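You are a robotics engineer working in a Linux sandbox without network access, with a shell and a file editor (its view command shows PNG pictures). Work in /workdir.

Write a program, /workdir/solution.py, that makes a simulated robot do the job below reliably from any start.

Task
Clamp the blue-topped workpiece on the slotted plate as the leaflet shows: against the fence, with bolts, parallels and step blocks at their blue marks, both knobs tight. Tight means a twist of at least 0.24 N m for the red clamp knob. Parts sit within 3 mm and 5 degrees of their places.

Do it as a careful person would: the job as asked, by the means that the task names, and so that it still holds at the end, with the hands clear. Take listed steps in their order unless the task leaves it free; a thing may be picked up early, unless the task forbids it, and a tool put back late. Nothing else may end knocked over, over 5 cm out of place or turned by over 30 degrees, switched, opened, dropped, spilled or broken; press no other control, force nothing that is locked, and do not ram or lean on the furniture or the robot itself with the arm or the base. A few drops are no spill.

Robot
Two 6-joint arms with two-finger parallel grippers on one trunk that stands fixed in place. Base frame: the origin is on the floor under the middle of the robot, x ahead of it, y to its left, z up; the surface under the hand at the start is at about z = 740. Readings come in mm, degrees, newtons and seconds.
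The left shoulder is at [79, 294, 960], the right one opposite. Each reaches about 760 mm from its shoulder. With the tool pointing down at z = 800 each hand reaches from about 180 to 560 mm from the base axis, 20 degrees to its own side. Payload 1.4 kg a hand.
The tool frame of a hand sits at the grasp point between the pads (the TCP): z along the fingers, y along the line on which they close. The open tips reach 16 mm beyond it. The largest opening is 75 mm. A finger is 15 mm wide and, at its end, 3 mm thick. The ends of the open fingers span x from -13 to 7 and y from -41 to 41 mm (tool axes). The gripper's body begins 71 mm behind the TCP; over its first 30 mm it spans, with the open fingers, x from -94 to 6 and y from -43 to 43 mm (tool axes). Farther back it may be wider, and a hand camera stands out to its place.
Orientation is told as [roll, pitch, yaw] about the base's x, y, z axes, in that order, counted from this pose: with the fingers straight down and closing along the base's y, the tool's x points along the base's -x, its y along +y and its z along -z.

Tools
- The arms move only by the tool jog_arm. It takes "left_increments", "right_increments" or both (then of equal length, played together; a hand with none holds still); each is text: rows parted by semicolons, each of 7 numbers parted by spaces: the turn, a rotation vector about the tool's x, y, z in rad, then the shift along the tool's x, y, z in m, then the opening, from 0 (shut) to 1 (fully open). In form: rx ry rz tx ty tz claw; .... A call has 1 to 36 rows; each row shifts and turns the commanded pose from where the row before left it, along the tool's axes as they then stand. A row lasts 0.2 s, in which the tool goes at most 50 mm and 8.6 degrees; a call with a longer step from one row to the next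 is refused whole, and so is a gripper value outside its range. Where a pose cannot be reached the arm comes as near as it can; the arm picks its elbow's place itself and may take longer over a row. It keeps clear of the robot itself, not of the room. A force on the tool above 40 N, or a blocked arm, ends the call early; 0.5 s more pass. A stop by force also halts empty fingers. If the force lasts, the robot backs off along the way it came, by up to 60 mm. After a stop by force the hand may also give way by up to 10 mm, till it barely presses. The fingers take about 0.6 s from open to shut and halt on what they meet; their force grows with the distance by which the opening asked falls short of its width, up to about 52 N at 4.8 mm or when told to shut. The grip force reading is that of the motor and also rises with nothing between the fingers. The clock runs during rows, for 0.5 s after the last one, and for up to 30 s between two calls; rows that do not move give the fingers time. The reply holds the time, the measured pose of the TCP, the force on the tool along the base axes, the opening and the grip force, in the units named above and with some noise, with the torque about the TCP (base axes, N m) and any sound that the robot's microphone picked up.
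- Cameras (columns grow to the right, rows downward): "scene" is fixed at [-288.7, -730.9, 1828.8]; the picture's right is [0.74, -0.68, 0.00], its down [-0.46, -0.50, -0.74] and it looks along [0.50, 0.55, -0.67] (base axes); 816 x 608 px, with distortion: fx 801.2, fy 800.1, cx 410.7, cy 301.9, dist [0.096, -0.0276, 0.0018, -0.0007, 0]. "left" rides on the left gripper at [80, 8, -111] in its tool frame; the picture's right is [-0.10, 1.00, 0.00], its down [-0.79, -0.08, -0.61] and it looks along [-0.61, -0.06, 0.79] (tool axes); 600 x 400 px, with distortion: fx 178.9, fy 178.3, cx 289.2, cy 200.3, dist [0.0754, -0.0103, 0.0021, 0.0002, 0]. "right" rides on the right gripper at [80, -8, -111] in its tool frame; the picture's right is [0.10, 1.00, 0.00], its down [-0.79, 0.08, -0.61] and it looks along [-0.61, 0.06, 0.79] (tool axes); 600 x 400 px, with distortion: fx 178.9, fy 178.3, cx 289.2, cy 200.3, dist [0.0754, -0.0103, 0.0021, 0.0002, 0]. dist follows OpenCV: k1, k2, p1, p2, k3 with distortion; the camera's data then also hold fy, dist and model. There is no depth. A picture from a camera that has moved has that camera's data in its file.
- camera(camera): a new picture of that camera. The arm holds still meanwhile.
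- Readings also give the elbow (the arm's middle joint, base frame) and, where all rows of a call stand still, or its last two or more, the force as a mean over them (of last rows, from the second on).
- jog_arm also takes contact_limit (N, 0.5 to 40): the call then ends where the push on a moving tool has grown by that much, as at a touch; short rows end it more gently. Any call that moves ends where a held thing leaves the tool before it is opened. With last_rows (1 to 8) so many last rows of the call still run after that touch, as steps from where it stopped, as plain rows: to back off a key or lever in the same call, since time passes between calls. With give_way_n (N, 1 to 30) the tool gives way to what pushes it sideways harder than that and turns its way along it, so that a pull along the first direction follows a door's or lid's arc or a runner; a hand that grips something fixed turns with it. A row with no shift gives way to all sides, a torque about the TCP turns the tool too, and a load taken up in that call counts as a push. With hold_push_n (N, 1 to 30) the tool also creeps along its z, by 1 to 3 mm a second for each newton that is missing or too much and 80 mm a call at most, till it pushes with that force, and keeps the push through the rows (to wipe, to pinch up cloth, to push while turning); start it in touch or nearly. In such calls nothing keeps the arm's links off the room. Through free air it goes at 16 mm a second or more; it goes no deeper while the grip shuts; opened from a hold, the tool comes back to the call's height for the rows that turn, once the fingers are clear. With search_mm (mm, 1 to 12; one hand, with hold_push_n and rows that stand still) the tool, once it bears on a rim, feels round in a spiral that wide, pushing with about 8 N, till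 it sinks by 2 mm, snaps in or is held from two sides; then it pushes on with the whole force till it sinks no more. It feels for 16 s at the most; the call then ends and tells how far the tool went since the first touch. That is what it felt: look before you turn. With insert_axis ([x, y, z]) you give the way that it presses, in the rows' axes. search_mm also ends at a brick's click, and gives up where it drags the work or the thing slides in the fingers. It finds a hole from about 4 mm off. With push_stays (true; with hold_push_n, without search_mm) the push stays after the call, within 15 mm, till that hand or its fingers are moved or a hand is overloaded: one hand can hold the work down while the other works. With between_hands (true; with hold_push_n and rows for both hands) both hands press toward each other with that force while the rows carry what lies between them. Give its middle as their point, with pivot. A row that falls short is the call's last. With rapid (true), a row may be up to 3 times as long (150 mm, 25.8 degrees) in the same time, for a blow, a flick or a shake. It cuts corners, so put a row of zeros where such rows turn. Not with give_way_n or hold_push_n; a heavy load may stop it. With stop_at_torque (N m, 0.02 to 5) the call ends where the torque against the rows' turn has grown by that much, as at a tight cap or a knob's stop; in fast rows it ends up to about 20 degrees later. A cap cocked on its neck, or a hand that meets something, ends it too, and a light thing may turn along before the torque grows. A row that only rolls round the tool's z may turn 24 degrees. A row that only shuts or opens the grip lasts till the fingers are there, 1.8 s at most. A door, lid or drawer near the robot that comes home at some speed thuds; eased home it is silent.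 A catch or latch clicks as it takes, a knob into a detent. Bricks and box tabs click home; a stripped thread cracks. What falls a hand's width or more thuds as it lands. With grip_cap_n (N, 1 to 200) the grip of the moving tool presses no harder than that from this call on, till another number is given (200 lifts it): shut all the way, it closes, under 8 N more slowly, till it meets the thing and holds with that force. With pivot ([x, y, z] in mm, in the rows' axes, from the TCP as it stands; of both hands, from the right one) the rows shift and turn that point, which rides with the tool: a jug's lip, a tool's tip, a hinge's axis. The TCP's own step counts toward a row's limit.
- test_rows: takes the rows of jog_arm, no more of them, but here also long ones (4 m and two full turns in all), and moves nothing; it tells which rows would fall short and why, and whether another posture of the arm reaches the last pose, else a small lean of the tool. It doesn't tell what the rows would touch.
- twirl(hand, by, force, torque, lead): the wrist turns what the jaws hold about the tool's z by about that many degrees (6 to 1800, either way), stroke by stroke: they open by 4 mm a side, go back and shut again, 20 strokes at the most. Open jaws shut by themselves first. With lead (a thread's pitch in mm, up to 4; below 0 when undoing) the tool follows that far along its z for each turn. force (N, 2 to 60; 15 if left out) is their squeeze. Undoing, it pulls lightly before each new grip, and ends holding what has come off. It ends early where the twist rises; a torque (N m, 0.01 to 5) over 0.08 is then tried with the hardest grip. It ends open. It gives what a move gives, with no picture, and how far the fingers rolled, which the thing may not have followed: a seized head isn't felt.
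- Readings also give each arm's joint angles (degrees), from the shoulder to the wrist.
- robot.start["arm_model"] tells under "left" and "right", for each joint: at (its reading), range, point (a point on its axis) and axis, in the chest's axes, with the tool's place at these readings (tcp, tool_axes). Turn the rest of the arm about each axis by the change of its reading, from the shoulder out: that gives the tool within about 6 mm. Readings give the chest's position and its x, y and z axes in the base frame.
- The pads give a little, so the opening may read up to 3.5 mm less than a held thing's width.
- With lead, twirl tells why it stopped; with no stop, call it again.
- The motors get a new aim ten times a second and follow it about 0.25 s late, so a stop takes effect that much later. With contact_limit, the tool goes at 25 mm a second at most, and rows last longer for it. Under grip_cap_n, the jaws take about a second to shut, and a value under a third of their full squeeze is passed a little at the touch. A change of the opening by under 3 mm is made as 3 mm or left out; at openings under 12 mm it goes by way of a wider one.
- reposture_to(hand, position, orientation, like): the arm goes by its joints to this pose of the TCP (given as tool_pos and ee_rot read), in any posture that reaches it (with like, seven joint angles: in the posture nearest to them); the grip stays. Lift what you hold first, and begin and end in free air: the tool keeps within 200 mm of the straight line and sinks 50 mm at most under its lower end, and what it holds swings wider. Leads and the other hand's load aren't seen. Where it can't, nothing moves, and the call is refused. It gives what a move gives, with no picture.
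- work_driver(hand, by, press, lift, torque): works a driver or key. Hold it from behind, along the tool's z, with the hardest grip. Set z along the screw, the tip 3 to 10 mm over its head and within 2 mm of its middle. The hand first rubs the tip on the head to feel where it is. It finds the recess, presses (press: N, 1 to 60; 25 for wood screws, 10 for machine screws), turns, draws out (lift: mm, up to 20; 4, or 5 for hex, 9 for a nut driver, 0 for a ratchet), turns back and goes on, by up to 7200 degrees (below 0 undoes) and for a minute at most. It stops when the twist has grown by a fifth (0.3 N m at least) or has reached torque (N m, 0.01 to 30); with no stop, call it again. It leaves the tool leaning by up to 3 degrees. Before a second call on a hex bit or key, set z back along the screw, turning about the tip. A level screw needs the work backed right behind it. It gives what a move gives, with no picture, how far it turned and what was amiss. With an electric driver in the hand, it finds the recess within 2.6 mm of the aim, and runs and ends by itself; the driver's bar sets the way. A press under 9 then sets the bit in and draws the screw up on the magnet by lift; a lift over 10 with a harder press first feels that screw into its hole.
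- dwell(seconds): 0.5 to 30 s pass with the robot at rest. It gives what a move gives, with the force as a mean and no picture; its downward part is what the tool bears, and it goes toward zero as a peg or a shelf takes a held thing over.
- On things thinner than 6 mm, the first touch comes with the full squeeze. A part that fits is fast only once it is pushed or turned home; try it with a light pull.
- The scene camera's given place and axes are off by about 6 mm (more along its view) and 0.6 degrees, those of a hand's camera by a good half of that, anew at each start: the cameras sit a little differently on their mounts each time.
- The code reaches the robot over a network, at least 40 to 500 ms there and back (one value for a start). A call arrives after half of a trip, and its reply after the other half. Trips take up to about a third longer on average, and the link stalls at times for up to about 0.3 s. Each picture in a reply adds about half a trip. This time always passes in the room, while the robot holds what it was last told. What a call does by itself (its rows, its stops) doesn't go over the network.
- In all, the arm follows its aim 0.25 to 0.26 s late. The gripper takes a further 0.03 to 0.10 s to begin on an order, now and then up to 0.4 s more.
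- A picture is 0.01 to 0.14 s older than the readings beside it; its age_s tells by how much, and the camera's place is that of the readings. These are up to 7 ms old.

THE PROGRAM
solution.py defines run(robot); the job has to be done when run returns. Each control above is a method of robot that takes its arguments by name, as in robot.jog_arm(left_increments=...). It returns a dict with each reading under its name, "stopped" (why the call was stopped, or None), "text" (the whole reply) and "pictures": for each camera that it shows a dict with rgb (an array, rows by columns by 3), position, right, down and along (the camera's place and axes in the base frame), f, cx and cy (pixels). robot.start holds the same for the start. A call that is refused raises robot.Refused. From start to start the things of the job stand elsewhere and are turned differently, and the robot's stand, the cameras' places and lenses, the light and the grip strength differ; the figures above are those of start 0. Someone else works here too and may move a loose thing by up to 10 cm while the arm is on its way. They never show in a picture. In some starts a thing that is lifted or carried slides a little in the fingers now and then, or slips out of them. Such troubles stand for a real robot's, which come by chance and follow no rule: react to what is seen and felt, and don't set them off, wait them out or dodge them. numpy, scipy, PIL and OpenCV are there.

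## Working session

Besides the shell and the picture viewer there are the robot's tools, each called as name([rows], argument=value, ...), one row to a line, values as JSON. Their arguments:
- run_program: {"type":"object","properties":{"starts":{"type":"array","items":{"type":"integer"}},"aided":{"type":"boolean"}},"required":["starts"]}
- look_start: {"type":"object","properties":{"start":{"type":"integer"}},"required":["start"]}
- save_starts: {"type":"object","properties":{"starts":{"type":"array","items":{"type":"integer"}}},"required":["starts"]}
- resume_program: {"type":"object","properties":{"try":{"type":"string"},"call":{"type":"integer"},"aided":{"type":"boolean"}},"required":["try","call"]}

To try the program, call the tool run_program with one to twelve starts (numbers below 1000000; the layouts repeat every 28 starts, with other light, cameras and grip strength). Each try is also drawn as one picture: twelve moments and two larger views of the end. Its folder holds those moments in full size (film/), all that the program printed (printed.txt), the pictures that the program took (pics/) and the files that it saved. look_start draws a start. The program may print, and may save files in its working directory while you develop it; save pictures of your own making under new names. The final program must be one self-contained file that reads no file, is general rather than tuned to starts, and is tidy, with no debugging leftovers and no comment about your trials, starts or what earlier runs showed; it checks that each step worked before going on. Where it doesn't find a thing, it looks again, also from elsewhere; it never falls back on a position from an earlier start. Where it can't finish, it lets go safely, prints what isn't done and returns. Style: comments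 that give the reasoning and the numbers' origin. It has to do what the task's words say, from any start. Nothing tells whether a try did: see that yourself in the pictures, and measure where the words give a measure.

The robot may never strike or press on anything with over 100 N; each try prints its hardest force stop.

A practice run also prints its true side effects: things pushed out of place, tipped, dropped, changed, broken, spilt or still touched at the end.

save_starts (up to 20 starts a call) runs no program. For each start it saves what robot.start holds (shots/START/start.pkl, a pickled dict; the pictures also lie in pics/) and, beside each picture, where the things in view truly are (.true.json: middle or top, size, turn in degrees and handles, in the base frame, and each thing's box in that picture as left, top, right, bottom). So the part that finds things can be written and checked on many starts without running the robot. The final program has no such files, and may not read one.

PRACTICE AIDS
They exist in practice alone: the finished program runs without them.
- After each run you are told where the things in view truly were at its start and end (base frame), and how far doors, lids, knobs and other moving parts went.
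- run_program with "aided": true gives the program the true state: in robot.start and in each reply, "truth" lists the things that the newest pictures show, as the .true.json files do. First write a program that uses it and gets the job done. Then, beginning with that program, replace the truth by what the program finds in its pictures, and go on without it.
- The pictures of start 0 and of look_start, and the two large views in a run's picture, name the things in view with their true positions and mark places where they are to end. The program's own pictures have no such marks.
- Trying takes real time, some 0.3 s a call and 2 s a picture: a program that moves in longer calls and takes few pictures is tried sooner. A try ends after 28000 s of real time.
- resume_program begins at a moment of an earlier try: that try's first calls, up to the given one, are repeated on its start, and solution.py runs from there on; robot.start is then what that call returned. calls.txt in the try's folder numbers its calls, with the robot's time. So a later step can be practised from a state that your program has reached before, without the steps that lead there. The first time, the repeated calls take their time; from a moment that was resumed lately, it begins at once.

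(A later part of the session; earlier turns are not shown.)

run_program(starts=[88,89,93,96,110,103,90,107,109,100,104,87], aided=true)

```text
start 88: the program ran to its end; ended at 2330 s after 1768 calls; force stops 0; side effects: none; picture: runs/041_start88/film.png
truly, at the start (base frame, mm): stop fence middle [506.0, -172.0, 767.0], turned 78.0 degrees; blue-topped workpiece middle [257.0, 184.0, 750.0], turned -82.0 degrees; slot bolt middle [539.0, -178.0, 787.0], turned -93.0 degrees; short parallel middle [284.0, 367.0, 748.0], turned -139.0 degrees; tall step block middle [517.0, 260.0, 762.0], turned 134.0 degrees; strap clamp middle [544.0, 348.0, 745.0], turned -100.0 degrees; thick washer middle [389.0, -170.0, 759.0], turned -93.0 degrees; slot bolt middle [535.0, -246.0, 787.0], turned -93.0 degrees; short parallel middle [481.0, 353.0, 748.0], turned 3.0 degrees; tall step block middle [701.0, 373.0, 762.0], turned -20.0 degrees; strap clamp middle [420.0, 315.0, 745.0], turned -91.0 degrees; thick washer middle [385.0, -238.0, 759.0], turned -93.0 degrees; red clamp knob middle [240.0, -55.0, 750.0], turned -57.0 degrees; red clamp knob middle [259.0, -245.0, 750.0], turned -137.0 degrees; short gib strip middle [273.0, -436.0, 751.0], turned 0.0 degrees; long gib strip middle [323.0, -448.0, 751.0], turned 0.0 degrees
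truly, at the end (base frame, mm): stop fence middle [432.0, 90.0, 779.0], turned 90.0 degrees; blue-topped workpiece middle [400.0, 91.0, 796.0], turned -90.0 degrees; slot bolt middle [400.0, 134.0, 796.0], turned -95.0 degrees; short parallel middle [389.0, 110.0, 778.0], turned -90.0 degrees; tall step block middle [400.0, 12.0, 792.0], turned -90.0 degrees; strap clamp middle [400.0, 143.0, 811.0], turned 90.0 degrees; thick washer middle [400.0, 48.0, 818.0], turned -33.0 degrees; slot bolt middle [400.0, 48.0, 796.0], turned -95.0 degrees; short parallel middle [389.0, 70.0, 778.0], turned -89.0 degrees; tall step block middle [399.0, 168.0, 792.0], turned 90.0 degrees; strap clamp middle [400.0, 36.0, 811.0], turned -90.0 degrees; thick washer middle [400.0, 134.0, 818.0], turned -29.0 degrees; red clamp knob middle [400.0, 49.0, 830.0], turned 45.0 degrees; red clamp knob middle [400.0, 134.0, 830.0], turned 43.0 degrees; short gib strip middle [273.0, -436.0, 751.0], turned 0.0 degrees; long gib strip middle [323.0, -448.0, 751.0], turned 0.0 degrees
The workpiece is clamped.

start 89: the program ran to its end; ended at 2842 s after 1927 calls; force stops 0; side effects: none; picture: runs/041_start89/film.png
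truly, at the start (base frame, mm): stop fence middle [550.0, -355.0, 759.0], turned 161.0 degrees; blue-topped workpiece middle [354.0, 234.0, 750.0], turned 146.0 degrees; slot bolt middle [610.0, -238.0, 787.0], turned -90.0 degrees; short parallel middle [383.0, 123.0, 748.0], turned -63.0 degrees; tall step block middle [607.0, 135.0, 762.0], turned -7.0 degrees; strap clamp middle [537.0, 219.0, 745.0], turned -118.0 degrees; thick washer middle [460.0, -238.0, 759.0], turned -90.0 degrees; slot bolt middle [610.0, -306.0, 787.0], turned -90.0 degrees; short parallel middle [463.0, 219.0, 748.0], turned -20.0 degrees; tall step block middle [662.0, 191.0, 762.0], turned 60.0 degrees; strap clamp middle [602.0, 268.0, 745.0], turned -80.0 degrees; red clamp knob middle [358.0, -146.0, 750.0], turned -98.0 degrees; red clamp knob middle [378.0, -267.0, 758.0], turned 37.0 degrees; clamping kit board middle [500.0, -272.0, 752.0], turned -90.0 degrees; bearing cap middle [430.0, -405.0, 746.0], turned 0.0 degrees; float bowl middle [260.0, 665.0, 766.0], turned 0.0 degrees
truly, at the end (base frame, mm): stop fence middle [532.0, -10.0, 779.0], turned 90.0 degrees; blue-topped workpiece middle [500.0, -11.0, 796.0], turned 90.0 degrees; slot bolt middle [500.0, 32.0, 796.0], turned -95.0 degrees; short parallel middle [489.0, -31.0, 778.0], turned -90.0 degrees; tall step block middle [499.0, -88.0, 792.0], turned -90.0 degrees; strap clamp middle [500.0, -64.0, 811.0], turned -89.0 degrees; thick washer middle [499.0, -52.0, 818.0], turned 107.0 degrees; slot bolt middle [500.0, -52.0, 796.0], turned -95.0 degrees; short parallel middle [489.0, 10.0, 778.0], turned -91.0 degrees; tall step block middle [499.0, 68.0, 792.0], turned 90.0 degrees; strap clamp middle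 [500.0, 43.0, 811.0], turned 89.0 degrees; thick washer middle [500.0, 33.0, 818.0], turned -70.0 degrees; red clamp knob middle [500.0, -51.0, 830.0], turned 79.0 degrees; red clamp knob middle [500.0, 32.0, 830.0], turned -133.0 degrees; short gib strip middle [373.0, -536.0, 751.0], turned 0.0 degrees; bearing cap middle [430.0, -405.0, 746.0], turned 0.0 degrees
The workpiece is clamped.

start 93: the program ran to its end; ended at 2834 s after 1679 calls; force stops 0; side effects: none; picture: runs/041_start93/film.png
truly, at the start (base frame, mm): stop fence middle [572.0, -158.0, 763.0], turned -94.0 degrees; blue-topped workpiece middle [356.0, 236.0, 750.0], turned 45.0 degrees; slot bolt middle [627.0, -173.0, 787.0], turned -86.0 degrees; short parallel middle [368.0, 141.0, 748.0], turned -33.0 degrees; tall step block middle [637.0, 155.0, 762.0], turned 150.0 degrees; strap clamp middle [532.0, 274.0, 745.0], turned -86.0 degrees; thick washer middle [477.0, -183.0, 759.0], turned -86.0 degrees; slot bolt middle [632.0, -241.0, 787.0], turned -86.0 degrees; short parallel middle [451.0, 246.0, 748.0], turned -83.0 degrees; tall step block middle [760.0, 321.0, 762.0], turned 55.0 degrees; strap clamp middle [612.0, 255.0, 745.0], turned 137.0 degrees; thick washer middle [482.0, -251.0, 759.0], turned -86.0 degrees; red clamp knob middle [351.0, -57.0, 750.0], turned -36.0 degrees; red clamp knob middle [327.0, -211.0, 750.0], turned 135.0 degrees; short gib strip middle [373.0, -486.0, 751.0], turned 0.0 degrees; long gib strip middle [423.0, -498.0, 751.0], turned 0.0 degrees
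truly, at the end (base frame, mm): stop fence middle [532.0, 40.0, 779.0], turned -90.0 degrees; blue-topped workpiece middle [500.0, 38.0, 796.0], turned -90.0 degrees; slot bolt middle [500.0, 84.0, 796.0], turned -95.0 degrees; short parallel middle [487.0, 20.0, 778.0], turned -89.0 degrees; tall step block middle [500.0, -38.0, 792.0], turned -90.0 degrees; strap clamp middle [500.0, -15.0, 811.0], turned -90.0 degrees; thick washer middle [500.0, -3.0, 818.0], turned 122.0 degrees; slot bolt middle [500.0, -2.0, 796.0], turned -95.0 degrees; short parallel middle [489.0, 59.0, 778.0], turned -90.0 degrees; tall step block middle [499.0, 118.0, 792.0], turned 90.0 degrees; strap clamp middle [500.0, 94.0, 811.0], turned 91.0 degrees; thick washer middle [500.0, 83.0, 818.0], turned -12.0 degrees; red clamp knob middle [500.0, -2.0, 830.0], turned -2.0 degrees; red clamp knob middle [500.0, 84.0, 830.0], turned 55.0 degrees; short gib strip middle [373.0, -486.0, 751.0], turned 0.0 degrees; long gib strip middle [423.0, -498.0, 751.0], turned 0.0 degrees
The workpiece is clamped.

start 96: the program ran to its end; ended at 2241 s after 1304 calls; force stops 0; side effects: none; picture: runs/041_start96/film.png
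truly, at the start (base frame, mm): stop fence middle [568.0, -364.0, 755.0], turned -96.0 degrees; blue-topped workpiece middle [362.0, 228.0, 750.0], turned -158.0 degrees; slot bolt middle [610.0, -288.0, 787.0], turned -90.0 degrees; short parallel middle [398.0, 134.0, 748.0], turned 131.0 degrees; tall step block middle [623.0, -27.0, 762.0], turned 97.0 degrees; strap clamp middle [501.0, 152.0, 745.0], turned 168.0 degrees; thick washer middle [460.0, -288.0, 759.0], turned -90.0 degrees; slot bolt middle [610.0, -356.0, 787.0], turned -90.0 degrees; short parallel middle [621.0, 98.0, 748.0], turned -75.0 degrees; tall step block middle [674.0, 197.0, 762.0], turned 140.0 degrees; strap clamp middle [602.0, 207.0, 745.0], turned -94.0 degrees; thick washer middle [460.0, -356.0, 759.0], turned -90.0 degrees; red clamp knob middle [402.0, -221.0, 750.0], turned -112.0 degrees; red clamp knob middle [361.0, -462.0, 750.0], turned 50.0 degrees; short gib strip middle [373.0, -586.0, 751.0], turned 0.0 degrees; float bowl middle [260.0, 615.0, 766.0], turned 0.0 degrees
truly, at the end (base frame, mm): stop fence middle [532.0, -60.0, 779.0], turned -89.0 degrees; blue-topped workpiece middle [362.0, 228.0, 750.0], turned -158.0 degrees; slot bolt middle [501.0, -16.0, 795.0], turned -90.0 degrees; short parallel middle [398.0, 134.0, 748.0], turned 131.0 degrees; tall step block middle [623.0, -27.0, 762.0], turned 97.0 degrees; strap clamp middle [501.0, 152.0, 745.0], turned 168.0 degrees; thick washer middle [460.0, -288.0, 759.0], turned -90.0 degrees; slot bolt middle [500.0, -103.0, 795.0], turned -91.0 degrees; short parallel middle [475.0, -53.0, 778.0], turned -91.0 degrees; tall step block middle [674.0, 197.0, 762.0], turned 140.0 degrees; strap clamp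 middle [602.0, 207.0, 745.0], turned -94.0 degrees; thick washer middle [460.0, -356.0, 759.0], turned -90.0 degrees; red clamp knob middle [402.0, -221.0, 750.0], turned -112.0 degrees; red clamp knob middle [361.0, -462.0, 750.0], turned 50.0 degrees; float bowl middle [260.0, 615.0, 766.0], turned 0.0 degrees; red sealing washer middle [330.0, 615.0, 758.0], turned 0.0 degrees
Stopping: a parallel could not be put in its place.
Not done: parallel not placed, parallel not placed, workpiece not placed, step block not placed, step block not placed, strap not placed, strap not placed, washer not placed, washer not placed, knob not placed, knob not placed.

start 110: the program ran to its end; ended at 3625 s after 2081 calls; force stops 0; side effects: none; picture: runs/041_start110/film.png
truly, at the start (base frame, mm): stop fence middle [536.0, -327.0, 759.0], turned 133.0 degrees; blue-topped workpiece middle [246.0, 261.0, 750.0], turned -112.0 degrees; slot bolt middle [454.0, -224.0, 787.0], turned -91.0 degrees; short parallel middle [218.0, 145.0, 748.0], turned -130.0 degrees; tall step block middle [477.0, 116.0, 762.0], turned -109.0 degrees; strap clamp middle [395.0, 243.0, 745.0], turned -90.0 degrees; thick washer middle [304.0, -221.0, 759.0], turned -91.0 degrees; slot bolt middle [452.0, -292.0, 787.0], turned -91.0 degrees; short parallel middle [315.0, 227.0, 748.0], turned -1.0 degrees; tall step block middle [500.0, 292.0, 762.0], turned -25.0 degrees; strap clamp middle [465.0, 193.0, 745.0], turned -86.0 degrees; thick washer middle [302.0, -289.0, 759.0], turned -91.0 degrees; red clamp knob middle [219.0, -153.0, 750.0], turned -18.0 degrees; clamping kit board middle [343.0, -256.0, 752.0], turned -91.0 degrees; bearing cap middle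 [375.0, -405.0, 746.0], turned 0.0 degrees; bearing cap middle [280.0, -405.0, 746.0], turned 0.0 degrees
truly, at the end (base frame, mm): stop fence middle [382.0, -10.0, 779.0], turned 90.0 degrees; blue-topped workpiece middle [350.0, -12.0, 796.0], turned 89.0 degrees; slot bolt middle [349.0, 33.0, 795.0], turned -90.0 degrees; short parallel middle [338.0, -30.0, 778.0], turned 90.0 degrees; tall step block middle [350.0, -90.0, 792.0], turned -91.0 degrees; strap clamp middle [349.0, 44.0, 811.0], turned 89.0 degrees; thick washer middle [349.0, -52.0, 818.0], turned -20.0 degrees; slot bolt middle [350.0, -52.0, 796.0], turned -95.0 degrees; short parallel middle [338.0, 10.0, 778.0], turned 91.0 degrees; tall step block middle [350.0, 68.0, 792.0], turned 91.0 degrees; strap clamp middle [349.0, -66.0, 811.0], turned -90.0 degrees; thick washer middle [350.0, 33.0, 818.0], turned 60.0 degrees; red clamp knob middle [350.0, -52.0, 830.0], turned 94.0 degrees; red clamp knob middle [197.0, -381.0, 750.0], turned -36.0 degrees; short gib strip middle [223.0, -536.0, 751.0], turned 0.0 degrees; long gib strip middle [273.0, -548.0, 751.0], turned 0.0 degrees
Stopping: a knob could not be put in its place.
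Not done: knob not placed.

start 103: the program ran to its end; ended at 3083 s after 2065 calls; force stops 0; side effects: none; picture: runs/041_start103/film.png
truly, at the start (base frame, mm): stop fence middle [492.0, -201.0, 751.0], turned 66.0 degrees; blue-topped workpiece middle [314.0, 171.0, 750.0], turned -21.0 degrees; slot bolt middle [583.0, -247.0, 787.0], turned -84.0 degrees; short parallel middle [396.0, 239.0, 748.0], turned 27.0 degrees; tall step block middle [607.0, 75.0, 762.0], turned -82.0 degrees; strap clamp middle [495.0, 254.0, 745.0], turned -92.0 degrees; thick washer middle [434.0, -263.0, 759.0], turned -84.0 degrees; slot bolt middle [590.0, -315.0, 787.0], turned -84.0 degrees; short parallel middle [319.0, 323.0, 748.0], turned 81.0 degrees; tall step block middle [717.0, 246.0, 762.0], turned 30.0 degrees; strap clamp middle [567.0, 234.0, 745.0], turned -101.0 degrees; thick washer middle [441.0, -330.0, 759.0], turned -84.0 degrees; red clamp knob middle [256.0, -270.0, 750.0], turned -158.0 degrees; red clamp knob middle [384.0, -302.0, 758.0], turned -168.0 degrees; short gib strip middle [323.0, -536.0, 751.0], turned 0.0 degrees; long gib strip middle [373.0, -548.0, 751.0], turned 0.0 degrees
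truly, at the end (base frame, mm): stop fence middle [482.0, -10.0, 779.0], turned -90.0 degrees; blue-topped workpiece middle [450.0, -11.0, 796.0], turned -90.0 degrees; slot bolt middle [450.0, 33.0, 796.0], turned -95.0 degrees; short parallel middle [439.0, -30.0, 778.0], turned 91.0 degrees; tall step block middle [450.0, -89.0, 792.0], turned -90.0 degrees; strap clamp middle [450.0, 43.0, 811.0], turned 90.0 degrees; thick washer middle [449.0, -52.0, 818.0], turned -13.0 degrees; slot bolt middle [450.0, -52.0, 796.0], turned -95.0 degrees; short parallel middle [439.0, 9.0, 778.0], turned -91.0 degrees; tall step block middle [451.0, 68.0, 792.0], turned 90.0 degrees; strap clamp middle [450.0, -65.0, 811.0], turned -90.0 degrees; thick washer middle [450.0, 33.0, 818.0], turned -159.0 degrees; red clamp knob middle [450.0, 33.0, 830.0], turned -131.0 degrees; red clamp knob middle [450.0, -51.0, 830.0], turned 44.0 degrees; short gib strip middle [323.0, -536.0, 751.0], turned 0.0 degrees; long gib strip middle [373.0, -548.0, 751.0], turned 0.0 degrees
The workpiece is clamped.

start 90: the program ran to its end; ended at 2569 s after 1888 calls; force stops 0; side effects: none; picture: runs/041_start90/film.png
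truly, at the start (base frame, mm): stop fence middle [509.0, -311.0, 767.0], turned -96.0 degrees; blue-topped workpiece middle [369.0, 172.0, 750.0], turned 22.0 degrees; slot bolt middle [618.0, -311.0, 787.0], turned -91.0 degrees; short parallel middle [450.0, 150.0, 748.0], turned -137.0 degrees; tall step block middle [641.0, 75.0, 762.0], turned 173.0 degrees; strap clamp middle [546.0, 270.0, 745.0], turned 89.0 degrees; thick washer middle [468.0, -308.0, 759.0], turned -91.0 degrees; slot bolt middle [617.0, -379.0, 787.0], turned -91.0 degrees; short parallel middle [584.0, 190.0, 748.0], turned -93.0 degrees; tall step block middle [733.0, 207.0, 762.0], turned 105.0 degrees; strap clamp middle [671.0, 172.0, 745.0], turned -113.0 degrees; thick washer middle [467.0, -376.0, 759.0], turned -91.0 degrees; red clamp knob middle [389.0, -242.0, 750.0], turned -172.0 degrees; red clamp knob middle [332.0, -334.0, 750.0], turned 177.0 degrees; float bowl middle [260.0, 615.0, 766.0], turned 0.0 degrees; red sealing washer middle [330.0, 615.0, 758.0], turned 0.0 degrees
truly, at the end (base frame, mm): stop fence middle [532.0, -60.0, 779.0], turned -91.0 degrees; blue-topped workpiece middle [500.0, -61.0, 796.0], turned 89.0 degrees; slot bolt middle [500.0, -18.0, 796.0], turned -95.0 degrees; short parallel middle [488.0, -80.0, 778.0], turned -90.0 degrees; tall step block middle [500.0, -138.0, 792.0], turned -90.0 degrees; strap clamp middle [500.0, -7.0, 811.0], turned 89.0 degrees; thick washer middle [500.0, -103.0, 818.0], turned -107.0 degrees; slot bolt middle [500.0, -103.0, 796.0], turned -95.0 degrees; short parallel middle [489.0, -42.0, 778.0], turned -90.0 degrees; tall step block middle [500.0, 18.0, 792.0], turned 90.0 degrees; strap clamp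 middle [500.0, -113.0, 811.0], turned -91.0 degrees; thick washer middle [500.0, -18.0, 818.0], turned -73.0 degrees; red clamp knob middle [500.0, -103.0, 830.0], turned 46.0 degrees; red clamp knob middle [500.0, -18.0, 830.0], turned 45.0 degrees; short gib strip middle [373.0, -586.0, 751.0], turned 0.0 degrees; bearing cap middle [430.0, -455.0, 746.0], turned 0.0 degrees
The workpiece is clamped.

start 107: the program ran to its end; ended at 2339 s after 1702 calls; force stops 0; side effects: none; picture: runs/041_start107/film.png
truly, at the start (base frame, mm): stop fence middle [541.0, -319.0, 767.0], turned 58.0 degrees; blue-topped workpiece middle [371.0, 113.0, 750.0], turned -60.0 degrees; slot bolt middle [587.0, -322.0, 787.0], turned -92.0 degrees; short parallel middle [450.0, 141.0, 748.0], turned -174.0 degrees; tall step block middle [597.0, 48.0, 762.0], turned -109.0 degrees; strap clamp middle [502.0, 130.0, 745.0], turned -87.0 degrees; thick washer middle [437.0, -317.0, 759.0], turned -92.0 degrees; slot bolt middle [584.0, -390.0, 787.0], turned -92.0 degrees; short parallel middle [304.0, 174.0, 748.0], turned 12.0 degrees; tall step block middle [715.0, 158.0, 762.0], turned 72.0 degrees; strap clamp middle [570.0, 171.0, 745.0], turned -65.0 degrees; thick washer middle [434.0, -385.0, 759.0], turned -92.0 degrees; red clamp knob middle [288.0, -298.0, 750.0], turned 132.0 degrees; red clamp knob middle [300.0, -482.0, 750.0], turned -12.0 degrees; short gib strip middle [323.0, -636.0, 751.0], turned 0.0 degrees; bearing cap middle [380.0, -505.0, 746.0], turned 0.0 degrees
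truly, at the end (base frame, mm): stop fence middle [482.0, -110.0, 779.0], turned 89.0 degrees; blue-topped workpiece middle [450.0, -112.0, 796.0], turned 90.0 degrees; slot bolt middle [450.0, -66.0, 796.0], turned -95.0 degrees; short parallel middle [438.0, -129.0, 778.0], turned -90.0 degrees; tall step block middle [449.0, -189.0, 792.0], turned -90.0 degrees; strap clamp middle [450.0, -164.0, 811.0], turned -90.0 degrees; thick washer middle [450.0, -153.0, 818.0], turned 17.0 degrees; slot bolt middle [450.0, -153.0, 796.0], turned -95.0 degrees; short parallel middle [438.0, -90.0, 778.0], turned -90.0 degrees; tall step block middle [450.0, -31.0, 792.0], turned 90.0 degrees; strap clamp middle [449.0, -56.0, 811.0], turned 89.0 degrees; thick washer middle [449.0, -66.0, 818.0], turned 34.0 degrees; red clamp knob middle [450.0, -153.0, 830.0], turned -85.0 degrees; red clamp knob middle [450.0, -66.0, 830.0], turned 149.0 degrees; red sealing washer middle [280.0, 565.0, 758.0], turned 0.0 degrees; carburetor parts board middle [265.0, 565.0, 752.0], turned 0.0 degrees
The workpiece is clamped.

start 109: the program ran to its end; ended at 3045 s after 1973 calls; force stops 0; side effects: none; picture: runs/041_start109/film.png
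truly, at the start (base frame, mm): stop fence middle [649.0, -379.0, 761.0], turned 136.0 degrees; blue-topped workpiece middle [386.0, 238.0, 750.0], turned 173.0 degrees; slot bolt middle [685.0, -319.0, 787.0], turned -88.0 degrees; short parallel middle [354.0, 42.0, 748.0], turned 159.0 degrees; tall step block middle [643.0, -61.0, 762.0], turned -21.0 degrees; strap clamp middle [522.0, 152.0, 745.0], turned -18.0 degrees; thick washer middle [535.0, -326.0, 759.0], turned -88.0 degrees; slot bolt middle [688.0, -387.0, 787.0], turned -88.0 degrees; short parallel middle [476.0, 239.0, 748.0], turned 176.0 degrees; tall step block middle [651.0, 169.0, 762.0], turned -34.0 degrees; strap clamp middle [582.0, 232.0, 745.0], turned -83.0 degrees; thick washer middle [538.0, -394.0, 759.0], turned -88.0 degrees; red clamp knob middle [382.0, -233.0, 750.0], turned -144.0 degrees; red clamp knob middle [391.0, -292.0, 750.0], turned 7.0 degrees; bearing cap middle [430.0, -455.0, 746.0], turned 0.0 degrees; float bowl middle [260.0, 615.0, 766.0], turned 0.0 degrees
truly, at the end (base frame, mm): stop fence middle [532.0, -60.0, 779.0], turned 90.0 degrees; blue-topped workpiece middle [500.0, -61.0, 796.0], turned -90.0 degrees; slot bolt middle [500.0, -18.0, 796.0], turned -95.0 degrees; short parallel middle [489.0, -80.0, 778.0], turned 90.0 degrees; tall step block middle [500.0, -138.0, 792.0], turned -90.0 degrees; strap clamp middle [500.0, -113.0, 811.0], turned -89.0 degrees; thick washer middle [499.0, -101.0, 818.0], turned -70.0 degrees; slot bolt middle [500.0, -102.0, 796.0], turned -95.0 degrees; short parallel middle [489.0, -41.0, 778.0], turned -90.0 degrees; tall step block middle [500.0, 19.0, 792.0], turned 90.0 degrees; strap clamp middle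 [500.0, -4.0, 811.0], turned 91.0 degrees; thick washer middle [500.0, -17.0, 818.0], turned -73.0 degrees; red clamp knob middle [500.0, -102.0, 830.0], turned 158.0 degrees; red clamp knob middle [500.0, -18.0, 830.0], turned -138.0 degrees; float bowl middle [260.0, 615.0, 766.0], turned 0.0 degrees; short gib strip middle [373.0, -586.0, 751.0], turned 0.0 degrees
The workpiece is clamped.

start 100: the program ran to its end; ended at 2427 s after 1801 calls; force stops 0; side effects: none; picture: runs/041_start100/film.png
truly, at the start (base frame, mm): stop fence middle [524.0, -359.0, 759.0], turned 150.0 degrees; blue-topped workpiece middle [347.0, 264.0, 750.0], turned -87.0 degrees; slot bolt middle [604.0, -225.0, 787.0], turned -95.0 degrees; short parallel middle [388.0, 133.0, 748.0], turned -66.0 degrees; tall step block middle [617.0, 113.0, 762.0], turned 107.0 degrees; strap clamp middle [542.0, 223.0, 745.0], turned -90.0 degrees; thick washer middle [455.0, -211.0, 759.0], turned -95.0 degrees; slot bolt middle [599.0, -292.0, 787.0], turned -95.0 degrees; short parallel middle [454.0, 231.0, 748.0], turned -92.0 degrees; tall step block middle [711.0, 261.0, 762.0], turned 53.0 degrees; strap clamp middle [603.0, 226.0, 745.0], turned -88.0 degrees; thick washer middle [449.0, -279.0, 759.0], turned -95.0 degrees; red clamp knob middle [409.0, -225.0, 758.0], turned 113.0 degrees; red clamp knob middle [349.0, -413.0, 752.0], turned -19.0 degrees; clamping kit board middle [492.0, -249.0, 752.0], turned -95.0 degrees; float bowl middle [260.0, 665.0, 766.0], turned 0.0 degrees
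truly, at the end (base frame, mm): stop fence middle [532.0, -10.0, 779.0], turned 90.0 degrees; blue-topped workpiece middle [500.0, -12.0, 796.0], turned -90.0 degrees; slot bolt middle [500.0, 33.0, 796.0], turned -95.0 degrees; short parallel middle [487.0, -31.0, 778.0], turned -90.0 degrees; tall step block middle [500.0, -88.0, 792.0], turned -90.0 degrees; strap clamp middle [500.0, -64.0, 811.0], turned -91.0 degrees; thick washer middle [500.0, -53.0, 818.0], turned -126.0 degrees; slot bolt middle [500.0, -53.0, 796.0], turned -95.0 degrees; short parallel middle [488.0, 9.0, 778.0], turned -90.0 degrees; tall step block middle [500.0, 68.0, 792.0], turned 91.0 degrees; strap clamp middle [500.0, 43.0, 811.0], turned 89.0 degrees; thick washer middle [500.0, 33.0, 818.0], turned -27.0 degrees; red clamp knob middle [500.0, -52.0, 830.0], turned -42.0 degrees; red clamp knob middle [500.0, 33.0, 830.0], turned 53.0 degrees; bearing cap middle [378.0, -439.0, 746.0], turned -33.0 degrees; short gib strip middle [373.0, -536.0, 751.0], turned 0.0 degrees
The workpiece is clamped.

start 104: the program ran to its end; ended at 2527 s after 1809 calls; force stops 0; side effects: none; picture: runs/041_start104/film.png
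truly, at the start (base frame, mm): stop fence middle [406.0, -446.0, 759.0], turned -12.0 degrees; blue-topped workpiece middle [204.0, 15.0, 750.0], turned 166.0 degrees; slot bolt middle [478.0, -322.0, 787.0], turned -89.0 degrees; short parallel middle [285.0, 124.0, 748.0], turned 140.0 degrees; tall step block middle [473.0, -20.0, 762.0], turned -17.0 degrees; strap clamp middle [389.0, 182.0, 745.0], turned -92.0 degrees; thick washer middle [328.0, -326.0, 759.0], turned -89.0 degrees; slot bolt middle [479.0, -390.0, 787.0], turned -89.0 degrees; short parallel middle [406.0, 124.0, 748.0], turned 93.0 degrees; tall step block middle [557.0, 181.0, 762.0], turned -92.0 degrees; strap clamp middle [500.0, 87.0, 745.0], turned -79.0 degrees; thick washer middle [329.0, -394.0, 759.0], turned -89.0 degrees; red clamp knob middle [251.0, -379.0, 758.0], turned 138.0 degrees; red clamp knob middle [277.0, -479.0, 752.0], turned -94.0 degrees; clamping kit board middle [368.0, -359.0, 752.0], turned -89.0 degrees; bearing cap middle [253.0, -495.0, 746.0], turned -11.0 degrees
truly, at the end (base frame, mm): stop fence middle [382.0, -110.0, 779.0], turned 90.0 degrees; blue-topped workpiece middle [350.0, -112.0, 796.0], turned -90.0 degrees; slot bolt middle [350.0, -66.0, 796.0], turned -95.0 degrees; short parallel middle [338.0, -130.0, 778.0], turned -92.0 degrees; tall step block middle [351.0, -188.0, 792.0], turned -90.0 degrees; strap clamp middle [350.0, -56.0, 811.0], turned 89.0 degrees; thick washer middle [350.0, -152.0, 818.0], turned 18.0 degrees; slot bolt middle [350.0, -153.0, 796.0], turned -95.0 degrees; short parallel middle [339.0, -90.0, 778.0], turned 90.0 degrees; tall step block middle [351.0, -32.0, 792.0], turned 90.0 degrees; strap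 clamp middle [350.0, -164.0, 811.0], turned -90.0 degrees; thick washer middle [350.0, -66.0, 818.0], turned -26.0 degrees; red clamp knob middle [350.0, -153.0, 830.0], turned 142.0 degrees; red clamp knob middle [350.0, -66.0, 830.0], turned -2.0 degrees; bearing cap middle [253.0, -495.0, 746.0], turned -11.0 degrees; bearing cap middle [375.0, -505.0, 746.0], turned 0.0 degrees
The workpiece is clamped.

start 87: the program ran to its end; ended at 2929 s after 1891 calls; force stops 0; side effects: none; picture: runs/041_start87/film.png
truly, at the start (base frame, mm): stop fence middle [531.0, -80.0, 759.0], turned 153.0 degrees; blue-topped workpiece middle [262.0, 272.0, 750.0], turned -30.0 degrees; slot bolt middle [517.0, -248.0, 787.0], turned -86.0 degrees; short parallel middle [275.0, 88.0, 748.0], turned -17.0 degrees; tall step block middle [497.0, 155.0, 762.0], turned 91.0 degrees; strap clamp middle [429.0, 250.0, 745.0], turned -95.0 degrees; thick washer middle [367.0, -257.0, 759.0], turned -86.0 degrees; slot bolt middle [521.0, -316.0, 787.0], turned -86.0 degrees; short parallel middle [353.0, 219.0, 748.0], turned -7.0 degrees; tall step block middle [645.0, 259.0, 762.0], turned -64.0 degrees; strap clamp middle [578.0, 231.0, 745.0], turned -60.0 degrees; thick washer middle [371.0, -325.0, 759.0], turned -86.0 degrees; red clamp knob middle [292.0, -193.0, 750.0], turned -67.0 degrees; red clamp knob middle [223.0, -346.0, 750.0], turned -57.0 degrees; short gib strip middle [273.0, -536.0, 751.0], turned 0.0 degrees; long gib strip middle [323.0, -548.0, 751.0], turned 0.0 degrees
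truly, at the end (base frame, mm): stop fence middle [432.0, -10.0, 779.0], turned -90.0 degrees; blue-topped workpiece middle [400.0, -11.0, 796.0], turned -89.0 degrees; slot bolt middle [400.0, 33.0, 796.0], turned -95.0 degrees; short parallel middle [389.0, -30.0, 778.0], turned -89.0 degrees; tall step block middle [400.0, -87.0, 792.0], turned -90.0 degrees; strap clamp middle [401.0, -64.0, 811.0], turned -90.0 degrees; thick washer middle [400.0, -53.0, 818.0], turned -77.0 degrees; slot bolt middle [400.0, -52.0, 796.0], turned -95.0 degrees; short parallel middle [387.0, 10.0, 778.0], turned 91.0 degrees; tall step block middle [400.0, 68.0, 792.0], turned 90.0 degrees; strap clamp middle [399.0, 44.0, 811.0], turned 91.0 degrees; thick washer middle [400.0, 33.0, 818.0], turned 89.0 degrees; red clamp knob middle [400.0, -52.0, 830.0], turned 132.0 degrees; red clamp knob middle [400.0, 33.0, 830.0], turned -49.0 degrees; short gib strip middle [273.0, -536.0, 751.0], turned 0.0 degrees; bearing cap middle [330.0, -405.0, 746.0], turned 0.0 degrees
The workpiece is clamped.
```

```bash
cd /workdir && for s in 88 89 93 96 110 103 90 107 109 100 104 87; do echo "== $s"; grep -E "^PRINT|^Traceback" runs/041_start$s/dbg.txt | cut -c1-170; done
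```

```text
== 88
PRINT Mishap: a fence would not go in. t=500
PRINT Mishap: a parallel is 2.2 mm off its place. t=646
PRINT Mishap: a parallel is 2.0 mm off its place. t=698
PRINT Mishap: a step block is 2.7 mm off its place. t=1090
PRINT The workpiece is clamped. t=2330
== 89
PRINT Mishap: a bolt is 1.9 mm off its place. t=335
PRINT Mishap: a parallel is 2.1 mm off its place. t=584
PRINT Mishap: a parallel is 2.5 mm off its place. t=767
PRINT Mishap: a parallel is 1.8 mm off its place. t=832
PRINT Mishap: a step block is 5.5 mm off its place. t=1120
PRINT Mishap: a step block does not show in its place. t=1249
PRINT The workpiece is clamped. t=2842
== 93
PRINT Mishap: a parallel is 2.4 mm off its place. t=614
PRINT Mishap: a step block is 2.1 mm off its place. t=947
PRINT Mishap: the fingers missed a step block. t=1070
PRINT Mishap: a step block does not show in its place. t=1182
PRINT The workpiece is clamped. t=2834
== 96
PRINT Mishap: a parallel is 2.5 mm off its place. t=648
PRINT Mishap: a parallel is not where it was expected. t=1054
PRINT Mishap: a parallel is not where it was expected. t=1077
PRINT Mishap: a parallel was not found. t=1258
PRINT Mishap: the fingers did not get down round a parallel. t=1306
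PRINT Mishap: a parallel was not found. t=1490
PRINT Mishap: a parallel was not found. t=1684
PRINT Mishap: a parallel was not found. t=1856
PRINT Mishap: a parallel was not found. t=2053
PRINT Mishap: a parallel was not found. t=2225
PRINT Stopping: a parallel could not be put in its place. t=2225
PRINT Not done: parallel not placed, parallel not placed, workpiece not placed, step block not placed, step block not placed, strap not placed, strap not placed, washer n
== 110
PRINT Mishap: a knob is 1.9 mm off its place. t=1844
PRINT Mishap: a knob is not where it was expected. t=2162
PRINT Mishap: a knob is not where it was expected. t=2221
PRINT Mishap: a knob is not where it was expected. t=2281
PRINT Mishap: a knob is not where it was expected. t=2340
PRINT Mishap: a knob was not found. t=2556
PRINT Mishap: a knob was not found. t=2769
PRINT Mishap: a knob was not found. t=2983
PRINT Mishap: a knob was not found. t=3194
PRINT Mishap: a knob was not found. t=3404
PRINT Mishap: a knob was not found. t=3611
PRINT Stopping: a knob could not be put in its place. t=3611
PRINT Not done: knob not placed. t=3625
== 103
PRINT Mishap: a parallel is not where it was expected. t=706
PRINT Mishap: a step block is 5.2 mm off its place. t=1034
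PRINT Mishap: a step block does not show in its place. t=1189
PRINT Mishap: a knob is 2.5 mm off its place. t=2193
PRINT The workpiece is clamped. t=3083
== 90
PRINT Mishap: a parallel is not where it was expected. t=401
PRINT Mishap: a parallel is 2.3 mm off its place. t=501
PRINT Mishap: the right arm was stopped (stopped in row 11 (right hand): the held thing left the tool; the commanded pose is now the measured one). t=665
PRINT Mishap: a step block is 1.9 mm off its place. t=986
PRINT Mishap: a step block is 2.0 mm off its place. t=1036
PRINT Mishap: the left arm was stopped (stopped in row 8 (left hand): the held thing left the tool; the commanded pose is now the measured one). t=1286
PRINT The workpiece is clamped. t=2569
== 107
PRINT Mishap: a step block is not where it was expected. t=674
PRINT Mishap: a step block is 2.7 mm off its place. t=843
PRINT The workpiece is clamped. t=2339
== 109
PRINT Mishap: a bolt would not enter the slot. t=365
PRINT Mishap: a parallel is 2.0 mm off its place. t=875
PRINT Mishap: a parallel is 2.0 mm off its place. t=899
PRINT Mishap: a step block is 2.0 mm off its place. t=1105
PRINT Mishap: a strap is 1.9 mm off its place. t=1474
PRINT Mishap: a strap met something before it was down. t=1696
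PRINT Mishap: a strap is 1.8 mm off its place. t=1810
PRINT The workpiece is clamped. t=3044
== 100
PRINT Mishap: a knob is 2.0 mm off its place. t=1642
PRINT The workpiece is clamped. t=2427
== 104
PRINT Mishap: a step block is 1.8 mm off its place. t=910
PRINT Mishap: a strap is 4.0 mm off its place. t=1078
PRINT Mishap: a knob is not where it was expected. t=1929
PRINT Mishap: a knob is 1.8 mm off its place. t=2279
PRINT The workpiece is clamped. t=2527
== 87
PRINT Mishap: a bolt sticks in the slot. t=189
PRINT Mishap: a parallel is 3.1 mm off its place. t=520
PRINT Mishap: the fingers did not get down round a workpiece. t=747
PRINT Mishap: a step block is 1.6 mm off its place. t=941
PRINT Mishap: a step block is 2.7 mm off its place. t=1126
PRINT Mishap: the left arm was stopped (stopped in row 5 (left hand): the held thing left the tool; the commanded pose is now the measured one). t=1242
PRINT Mishap: a strap is 2.1 mm off its place. t=1605
PRINT Mishap: a strap is 2.0 mm off its place. t=1671
PRINT The workpiece is clamped. t=2929
```

```bash
cd /workdir && awk '/STEP parallel -1/{f=1} f' runs/041_start96/dbg.txt | grep -vE "^     (load|grip|settle|sight)|^    snap|   wind|!! send" | cut -c1-200 | head -90
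```

```text
STEP parallel -1
   sightings parallel [85, 86] 0.78+0.78 [121. 158. -22.] | 0.36+0.32 [ 78. 137. -25.] | 0.34+0.03 [ 95. 137. -25.]
  inspect parallel (120.9 158.5 -30.0 yaw 105.5 tilt 0.1) err [-0.1  0.5 -0. ] yaw 0 cpu 65
 pick parallel left cost 4.3 w 10 tilt 37 q [ 25.  65.  60.  25. 113.  34.] hold [  -2.   -0.   24. -106. -106.   36.] to (-12.2 -20.0 0.0 yaw 90.0 tilt 0.0)
   track parallel (120.8 159.3 -30.0 yaw 105.5 tilt 0.1) moved [ 0.8 -0.1  0.  -0.  -0.   0. ] err [-0.2  1.3  0. ] yaw 1
   track parallel (120.0 158.6 -30.1 yaw 105.0 tilt 0.1) moved [-0.5  0.9 -0.1  0.   0.1 -0.5] err [-1.   0.6 -0.1] yaw 0
   see_load  (119.4 157.0 23.6 yaw 104.3 tilt 0.7) err [-0.6  0.1  1.6] yaw -1 T1
   see_load  (-18.7 -21.5 35.1 yaw 89.6 tilt 0.5) err [-0.7 -0.5  0.1] yaw -1 T1
   see_load  (-10.6 -19.4 4.4 yaw 89.8 tilt 0.4) err [-0.7 -0.4  0.4] yaw -1 T1
   see_load  (-10.9 -22.4 6.9 yaw 89.8 tilt 0.7) err [-0.9 -0.3 -0.1] yaw -1
   see_load  (-10.8 -20.1 2.8 yaw 90.0 tilt 0.1) err [-0.8 -0.1 -0.2] yaw -1 T1
  approach ->-0.5 (-11.3 -19.4 -0.5 yaw 90.1 tilt 0.3) F [-1.0, 0.7, 1.7]
  feel_load (-9.3 -19.8 0.0 yaw 90.3 tilt 0.2) err [0.8 0.1 0. ] yaw -1 T1
  touch_down off 2.9 (-9.3 -19.8 0.0 yaw 90.3 tilt 0.2) aim (-12.2 -20.0 0.0 yaw 90.0 tilt 0.0)
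   see_load  (-9.4 -20.0 4.0 yaw 90.1 tilt 0.4) err [0.6 0.  0. ] yaw 0
   see_load  (-10.4 -20.7 3.6 yaw 89.9 tilt 0.4) err [0.6 0.3 0.6] yaw -0
   see_load  (-10.4 -21.2 4.6 yaw 89.9 tilt 0.5) err [ 0.6 -0.1 -0.4] yaw -0
  approach ->0.3 (-12.2 -20.1 0.3 yaw 89.9 tilt 0.5) F [-1.1, 1.8, 1.2]
  feel_load (-11.2 -20.5 0.2 yaw 89.9 tilt 0.5) err [ 0.9 -0.4  0.2] yaw -0
  touch_down off 1.1 (-11.2 -20.5 0.2 yaw 89.9 tilt 0.5) aim (-12.2 -20.0 0.0 yaw 90.0 tilt 0.0)
   see_load  (-8.7 -21.4 10.8 yaw 90.1 tilt 1.1) err [ 1.2 -0.3 -0.2] yaw 0 T1
   see_load  (-10.7 -21.4 3.7 yaw 89.8 tilt 0.8) err [ 1.2 -0.3 -0.3] yaw -0
  approach ->0.1 (-13.1 -18.7 0.1 yaw 89.9 tilt 0.1) F [-5.7, 7.5, 0.3]
  feel_load (-10.3 -19.5 0.0 yaw 89.8 tilt 0.3) err [ 3.7 -0.5 -1. ] yaw -0
  touch_down off 2.0 (-10.3 -19.5 0.0 yaw 89.8 tilt 0.3) aim (-12.2 -20.0 0.0 yaw 90.0 tilt 0.0)
   see_load  (-12.8 -22.3 6.2 yaw 90.1 tilt 0.5) err [ 3.2 -0.3 -0.8] yaw 0
   see_load  (-11.1 -20.9 3.5 yaw 90.0 tilt 1.1) err [ 3.7  0.1 -0.5] yaw 0 T1
  approach ->-0.4 (-11.2 -20.6 -0.4 yaw 90.1 tilt 1.1) F [-1.2, 0.2, 2.7]
  feel_load (-13.7 -21.2 0.6 yaw 89.8 tilt 1.1) err [ 0.1 -0.2 -0.4] yaw -0 T1
  touch_down off 2.0 (-13.7 -21.2 0.6 yaw 89.8 tilt 1.1) aim (-12.2 -20.0 0.0 yaw 90.0 tilt 0.0)
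   track parallel (-14.5 -21.4 -0.0 yaw 89.7 tilt 0.0) moved [-0.4  0.5 -0.  -0.   0.  -0.3] err [-0.5 -0.4 -0. ] yaw -0
  review parallel (-14.2 -21.4 -0.0 yaw 89.7 tilt 0.1) err [-0.2 -0.4 -0. ] yaw -0
PRINT Mishap: a parallel is 2.5 mm off its place. t=648
   sightings parallel [108, 109] 0.15+0.70 [-25.   8.   8.] | 0.40+0.32 [0. 4. 8.] | 0.31+0.17 [  6. -18.   6.] | 0.04+0.36 [-18. -16.   3.]
  inspect parallel None  cpu 69
   sightings parallel [110, 111] -0.01+0.22 [-16. -22.   8.] | 0.33+0.52 [-16.   6.   6.] | 0.43+0.46 [ 14. -46.  -3.] | 0.09+0.39 [-34. -42.   5.]
  inspect parallel None  cpu 70
   sightings parallel [112, 113, 114] 0.41+0.38 [ -76. -148.  -24.] | 0.74+0.74 [ 57. -22.   3.] | 0.62+0.71 [46. 72.  8.] | 0.77+0.59 [-62.  42.  -4.]
   sightings parallel [115, 116, 117] 0.38+0.11 [ -46. -176.  -26.] | 0.87+0.71 [54. 67.  2.] | 0.73+0.79 [ 61. -33.  -3.] | 0.79+0.34 [-64.  67.   1.]
   sightings parallel [125, 126, 127] 0.57+0.20 [  93. -484.  -17.] | 0.37+0.09 [341. 330. -23.] | 0.23+0.45 [ 200. -188.  -20.] | 0.34+0.31 [195.  78. -25.]
   sightings parallel [138, 139, 140] 0.77+0.35 [  94. -484.  -20.] | 0.14+0.23 [ 126. -460.  -23.] | 0.16+0.36 [201. -97. -21.] | 0.13+0.36 [ 196. -170.  -16.]
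   sightings parallel [141, 142] 0.73+0.31 [  89. -482.  -14.] | 0.71+0.23 [ 118. -474.  -18.] | 0.27+0.23 [ 126. -454.  -23.] | 0.54+0.16 [ 104. -483.  -25.]
  inspect parallel (88.3 -482.3 -22.0 yaw 0.2 tilt 0.1) err [ 113.3 -489.3  -22. ] yaw -89 cpu 85
   sightings parallel [143, 144] 0.59+0.19 [  88. -480.  -13.] | 0.24+0.51 [ 121. -498.  -18.] | 0.17+0.26 [ 110. -502.  -31.] | 0.07+0.14 [ 113. -484.  -18.]
  inspect parallel None  cpu 86
   sightings parallel [145, 146] 0.10+0.32 [ -9. -17.   4.] | 0.15+0.73 [-25.   8.   8.] | 0.33+0.26 [ 13. -34.   8.] | 0.40+0.21 [2. 7. 8.]
  inspect parallel None  cpu 88
   sightings parallel [147, 148, 149] 0.76+0.73 [ 59. -25.   0.] | 0.82+0.55 [56. 67. -0.] | 0.81+0.50 [ 59. -68.  -2.] | 0.75+0.56 [-62.  40.  -4.]
   sightings parallel [150, 151, 152] 0.83+0.82 [-62.  67.  -4.] | 0.76+0.67 [-62. -67.  -4.] | 0.74+0.55 [60. 26. -3.] | 0.75+0.54 [ 60. -38.  -3.]
   sightings parallel [160, 161, 162] 0.59+0.19 [  93. -484.  -17.] | 0.33+0.12 [335. 332. -24.] | 0.21+0.47 [ 200. -188.  -20.] | 0.33+0.31 [195.  78. -24.]
   sightings parallel [173, 174, 175] 0.77+0.32 [  92. -483.  -18.] | 0.27+0.31 [ 116. -461.  -21.] | 0.11+0.34 [ 138. -459.  -20.] | 0.23+0.39 [ 198. -115.  -15.]
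   sightings parallel [176, 177] 0.58+0.20 [  90. -482.  -16.] | 0.65+0.25 [ 137. -456.  -19.] | 0.59+0.27 [ 111. -492.  -26.]
  inspect parallel (87.1 -482.0 -22.0 yaw 0.1 tilt 0.1) err [ 112.1 -489.   -22. ] yaw -89 cpu 101
 pick parallel right cost 6.9 w 70 tilt 30 q [-26.  66.  54.  34.  78. -27.] hold [   7.    0.   19.   -0. -150.   -0.] to (-125.0 60.0 -30.0 yaw 0.0 tilt 0.0)
   track parallel (88.0 -482.5 -22.0 yaw 0.5 tilt 0.1) moved [ 1.  -0.6  0.  -0.  -0.   0.4] err [ 113.  -489.6  -22. ] yaw -89
PRINT Mishap: a parallel is not where it was expected. t=1054
   sightings parallel [180, 181] 0.53+0.20 [  88. -480.  -13.] | 0.22+0.25 [  48. -496.  -25.] | 0.18+0.44 [ 117. -486.  -16.] | 0.19+0.29 [ 108. -500.  -29.]
  inspect parallel (88.3 -480.3 -21.9 yaw -0.1 tilt 0.1) err [ 113.3 -487.3  -21.9] yaw -89 cpu 104
 pick parallel right cost 6.9 w 70 tilt 30 q [-26.  66.  53.  34.  78. -27.] hold [   7.    0.   19.   -0. -150.   -0.] to (-125.0 60.0 -30.0 yaw 0.0 tilt 0.0)
   track parallel (88.2 -482.3 -21.9 yaw 0.1 tilt 0.1) moved [-0.1 -2.  -0.  -0.  -0.   0.2] err [ 113.2 -489.3  -21.9] yaw -89
PRINT Mishap: a parallel is not where it was expected. t=1077
   sightings parallel [184, 185] 0.56+0.20 [  87. -480.  -13.] | 0.14+0.24 [  47. -499.  -27.] | 0.22+0.44 [ 119. -509.  -17.] | 0.15+0.29 [ 109. -501.  -30.]
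  inspect parallel None  cpu 107
   sightings parallel [186, 187] 0.58+0.37 [  92. -480.   -1.] | 0.62+0.50 [ 111. -488.  -26.] | 0.16+0.10 [  93. -478.  -21.] | 0.59+0.44 [ 123. -482.  -12.]
  inspect parallel None  cpu 108
   sightings parallel [188, 189, 190] 0.10+0.30 [  23. -485.  -21.] | 0.27+0.21 [  39. -493.  -20.] | 0.52+0.46 [ 129. -482.   -6.] | 0.40+0.34 [ 106. -479.  -13.]
   sightings parallel [191, 192, 193] 0.02+0.33 [  12. -400.  -20.] | 0.03+0.33 [  24. -476.  -22.] | 0.28+0.26 [  42. -493.  -22.] | 0.67+0.33 [ 105. -492.   -8.]
   sightings parallel [201, 202, 203] 0.63+0.19 [  92. -483.  -17.] | 0.40+0.04 [343. 330. -23.] | 0.21+0.51 [ 200. -188.  -20.] | 0.34+0.32 [194.  79. -24.]
   sightings parallel [214, 215, 216] 0.79+0.35 [  91. -484.  -18.] | 0.19+0.77 [ 199. -109.  -17.] | 0.26+0.39 [ 127. -462.  -23.] | 0.14+0.30 [ 111. -463.  -24.]
PRINT Mishap: a parallel was not found. t=1258
   sightings parallel [217, 218] 0.64+0.48 [  92. -483.   -1.] | 0.56+0.25 [  99. -488.  -20.] | 0.20+0.25 [  54. -500.  -23.]
  inspect parallel (91.8 -482.9 -9.5 yaw -0.9 tilt 0.0) err [ 116.8 -489.9   -9.5] yaw -90 cpu 122
 pick parallel right cost 7.2 w 70 tilt 37 q [-27.  59.  68.  19.  75. -25.] hold [  5.   0.  19. 170.   0. -58.] to (-125.0 60.0 -30.0 yaw 180.0 tilt 0.0)
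   track parallel (92.6 -484.0 -9.2 yaw -0.1 tilt 0.0) moved [ 0.8 -1.1  0.2 -0.   0.   0.7] err [ 117.6 -491.    -9.2] yaw -89
   track parallel (90.6 -485.5 -9.3 yaw 0.3 tilt 0.0) moved [-1.9 -1.5 -0.1 -0.  -0.   0.4] err [ 115.7 -492.5   -9.3] yaw -89
PRINT Mishap: the fingers did not get down round a parallel. t=1306
   sightings parallel [221, 222] 0.59+0.17 [ 100. -464.  -24.] | 0.85+0.40 [ 102. -482.   -6.] | 0.69+0.27 [ 101. -496.  -24.] | 0.17+0.33 [ 130. -456.  -24.]
  inspect parallel None  cpu 125
   sightings parallel [223, 224] 0.59+0.21 [  90. -481.  -15.] | 0.15+0.55 [  87. -482.    2.] | 0.21+0.31 [ 110. -482.  -21.]
  inspect parallel None  cpu 126
   sightings parallel [225, 226, 227] 0.28+0.23 [ 120. -453.  -16.] | 0.04+0.32 [  18. -391.  -26.] | 0.54+0.30 [ 114. -475.  -13.] | 0.13+0.18 [  18. -412.  -23.]
   sightings parallel [228, 229, 230] 0.28+0.01 [ -75. -409.  -21.] | 0.24+0.25 [  42. -505.  -17.] | 0.21+0.53 [ 136. -485.  -19.] | 0.12+0.53 [ 110. -491.  -21.]
   sightings parallel [238, 239, 240] 0.32+0.29 [193.  79. -23.] | 0.33+0.27 [194. 107. -23.] | 0.58+0.20 [  93. -483.  -17.] | 0.30+0.12 [335. 332. -24.]
   sightings parallel [251, 252, 253] 0.36+0.17 [ 128. -455.  -24.] | 0.23+0.43 [ 198. -115.  -15.] | 0.10+0.41 [-202.  -89.  -21.] | 0.10+0.33 [ 201. -188.  -23.]
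PRINT Mishap: a parallel was not found. t=1490
   sightings parallel [254, 255] 0.82+0.42 [ 101. -483.   -5.] | 0.51+0.16 [  97. -465.  -21.] | 0.44+0.21 [ 102. -484.  -24.]
  inspect parallel None  cpu 140
   sightings parallel [256, 257, 258] 0.08+0.31 [  29. -485.  -22.] | 0.58+0.39 [ 136. -489.  -15.] | 0.14+0.10 [  63. -495.  -22.] | 0.57+0.22 [ 115. -494.  -21.]
   sightings parallel [259, 260, 261] 0.12+0.32 [  13. -400.  -20.] | 0.51+0.58 [ 130. -494.   -8.] | -0.02+0.21 [  32. -482.  -19.] | 0.32+0.46 [ 143. -495.  -18.]
   sightings parallel [269, 270, 271] 0.59+0.18 [  92. -483.  -17.] | 0.37+0.07 [341. 331. -23.] | 0.36+0.25 [195. 112. -25.] | 0.14+0.38 [ 200. -179.  -20.]
```

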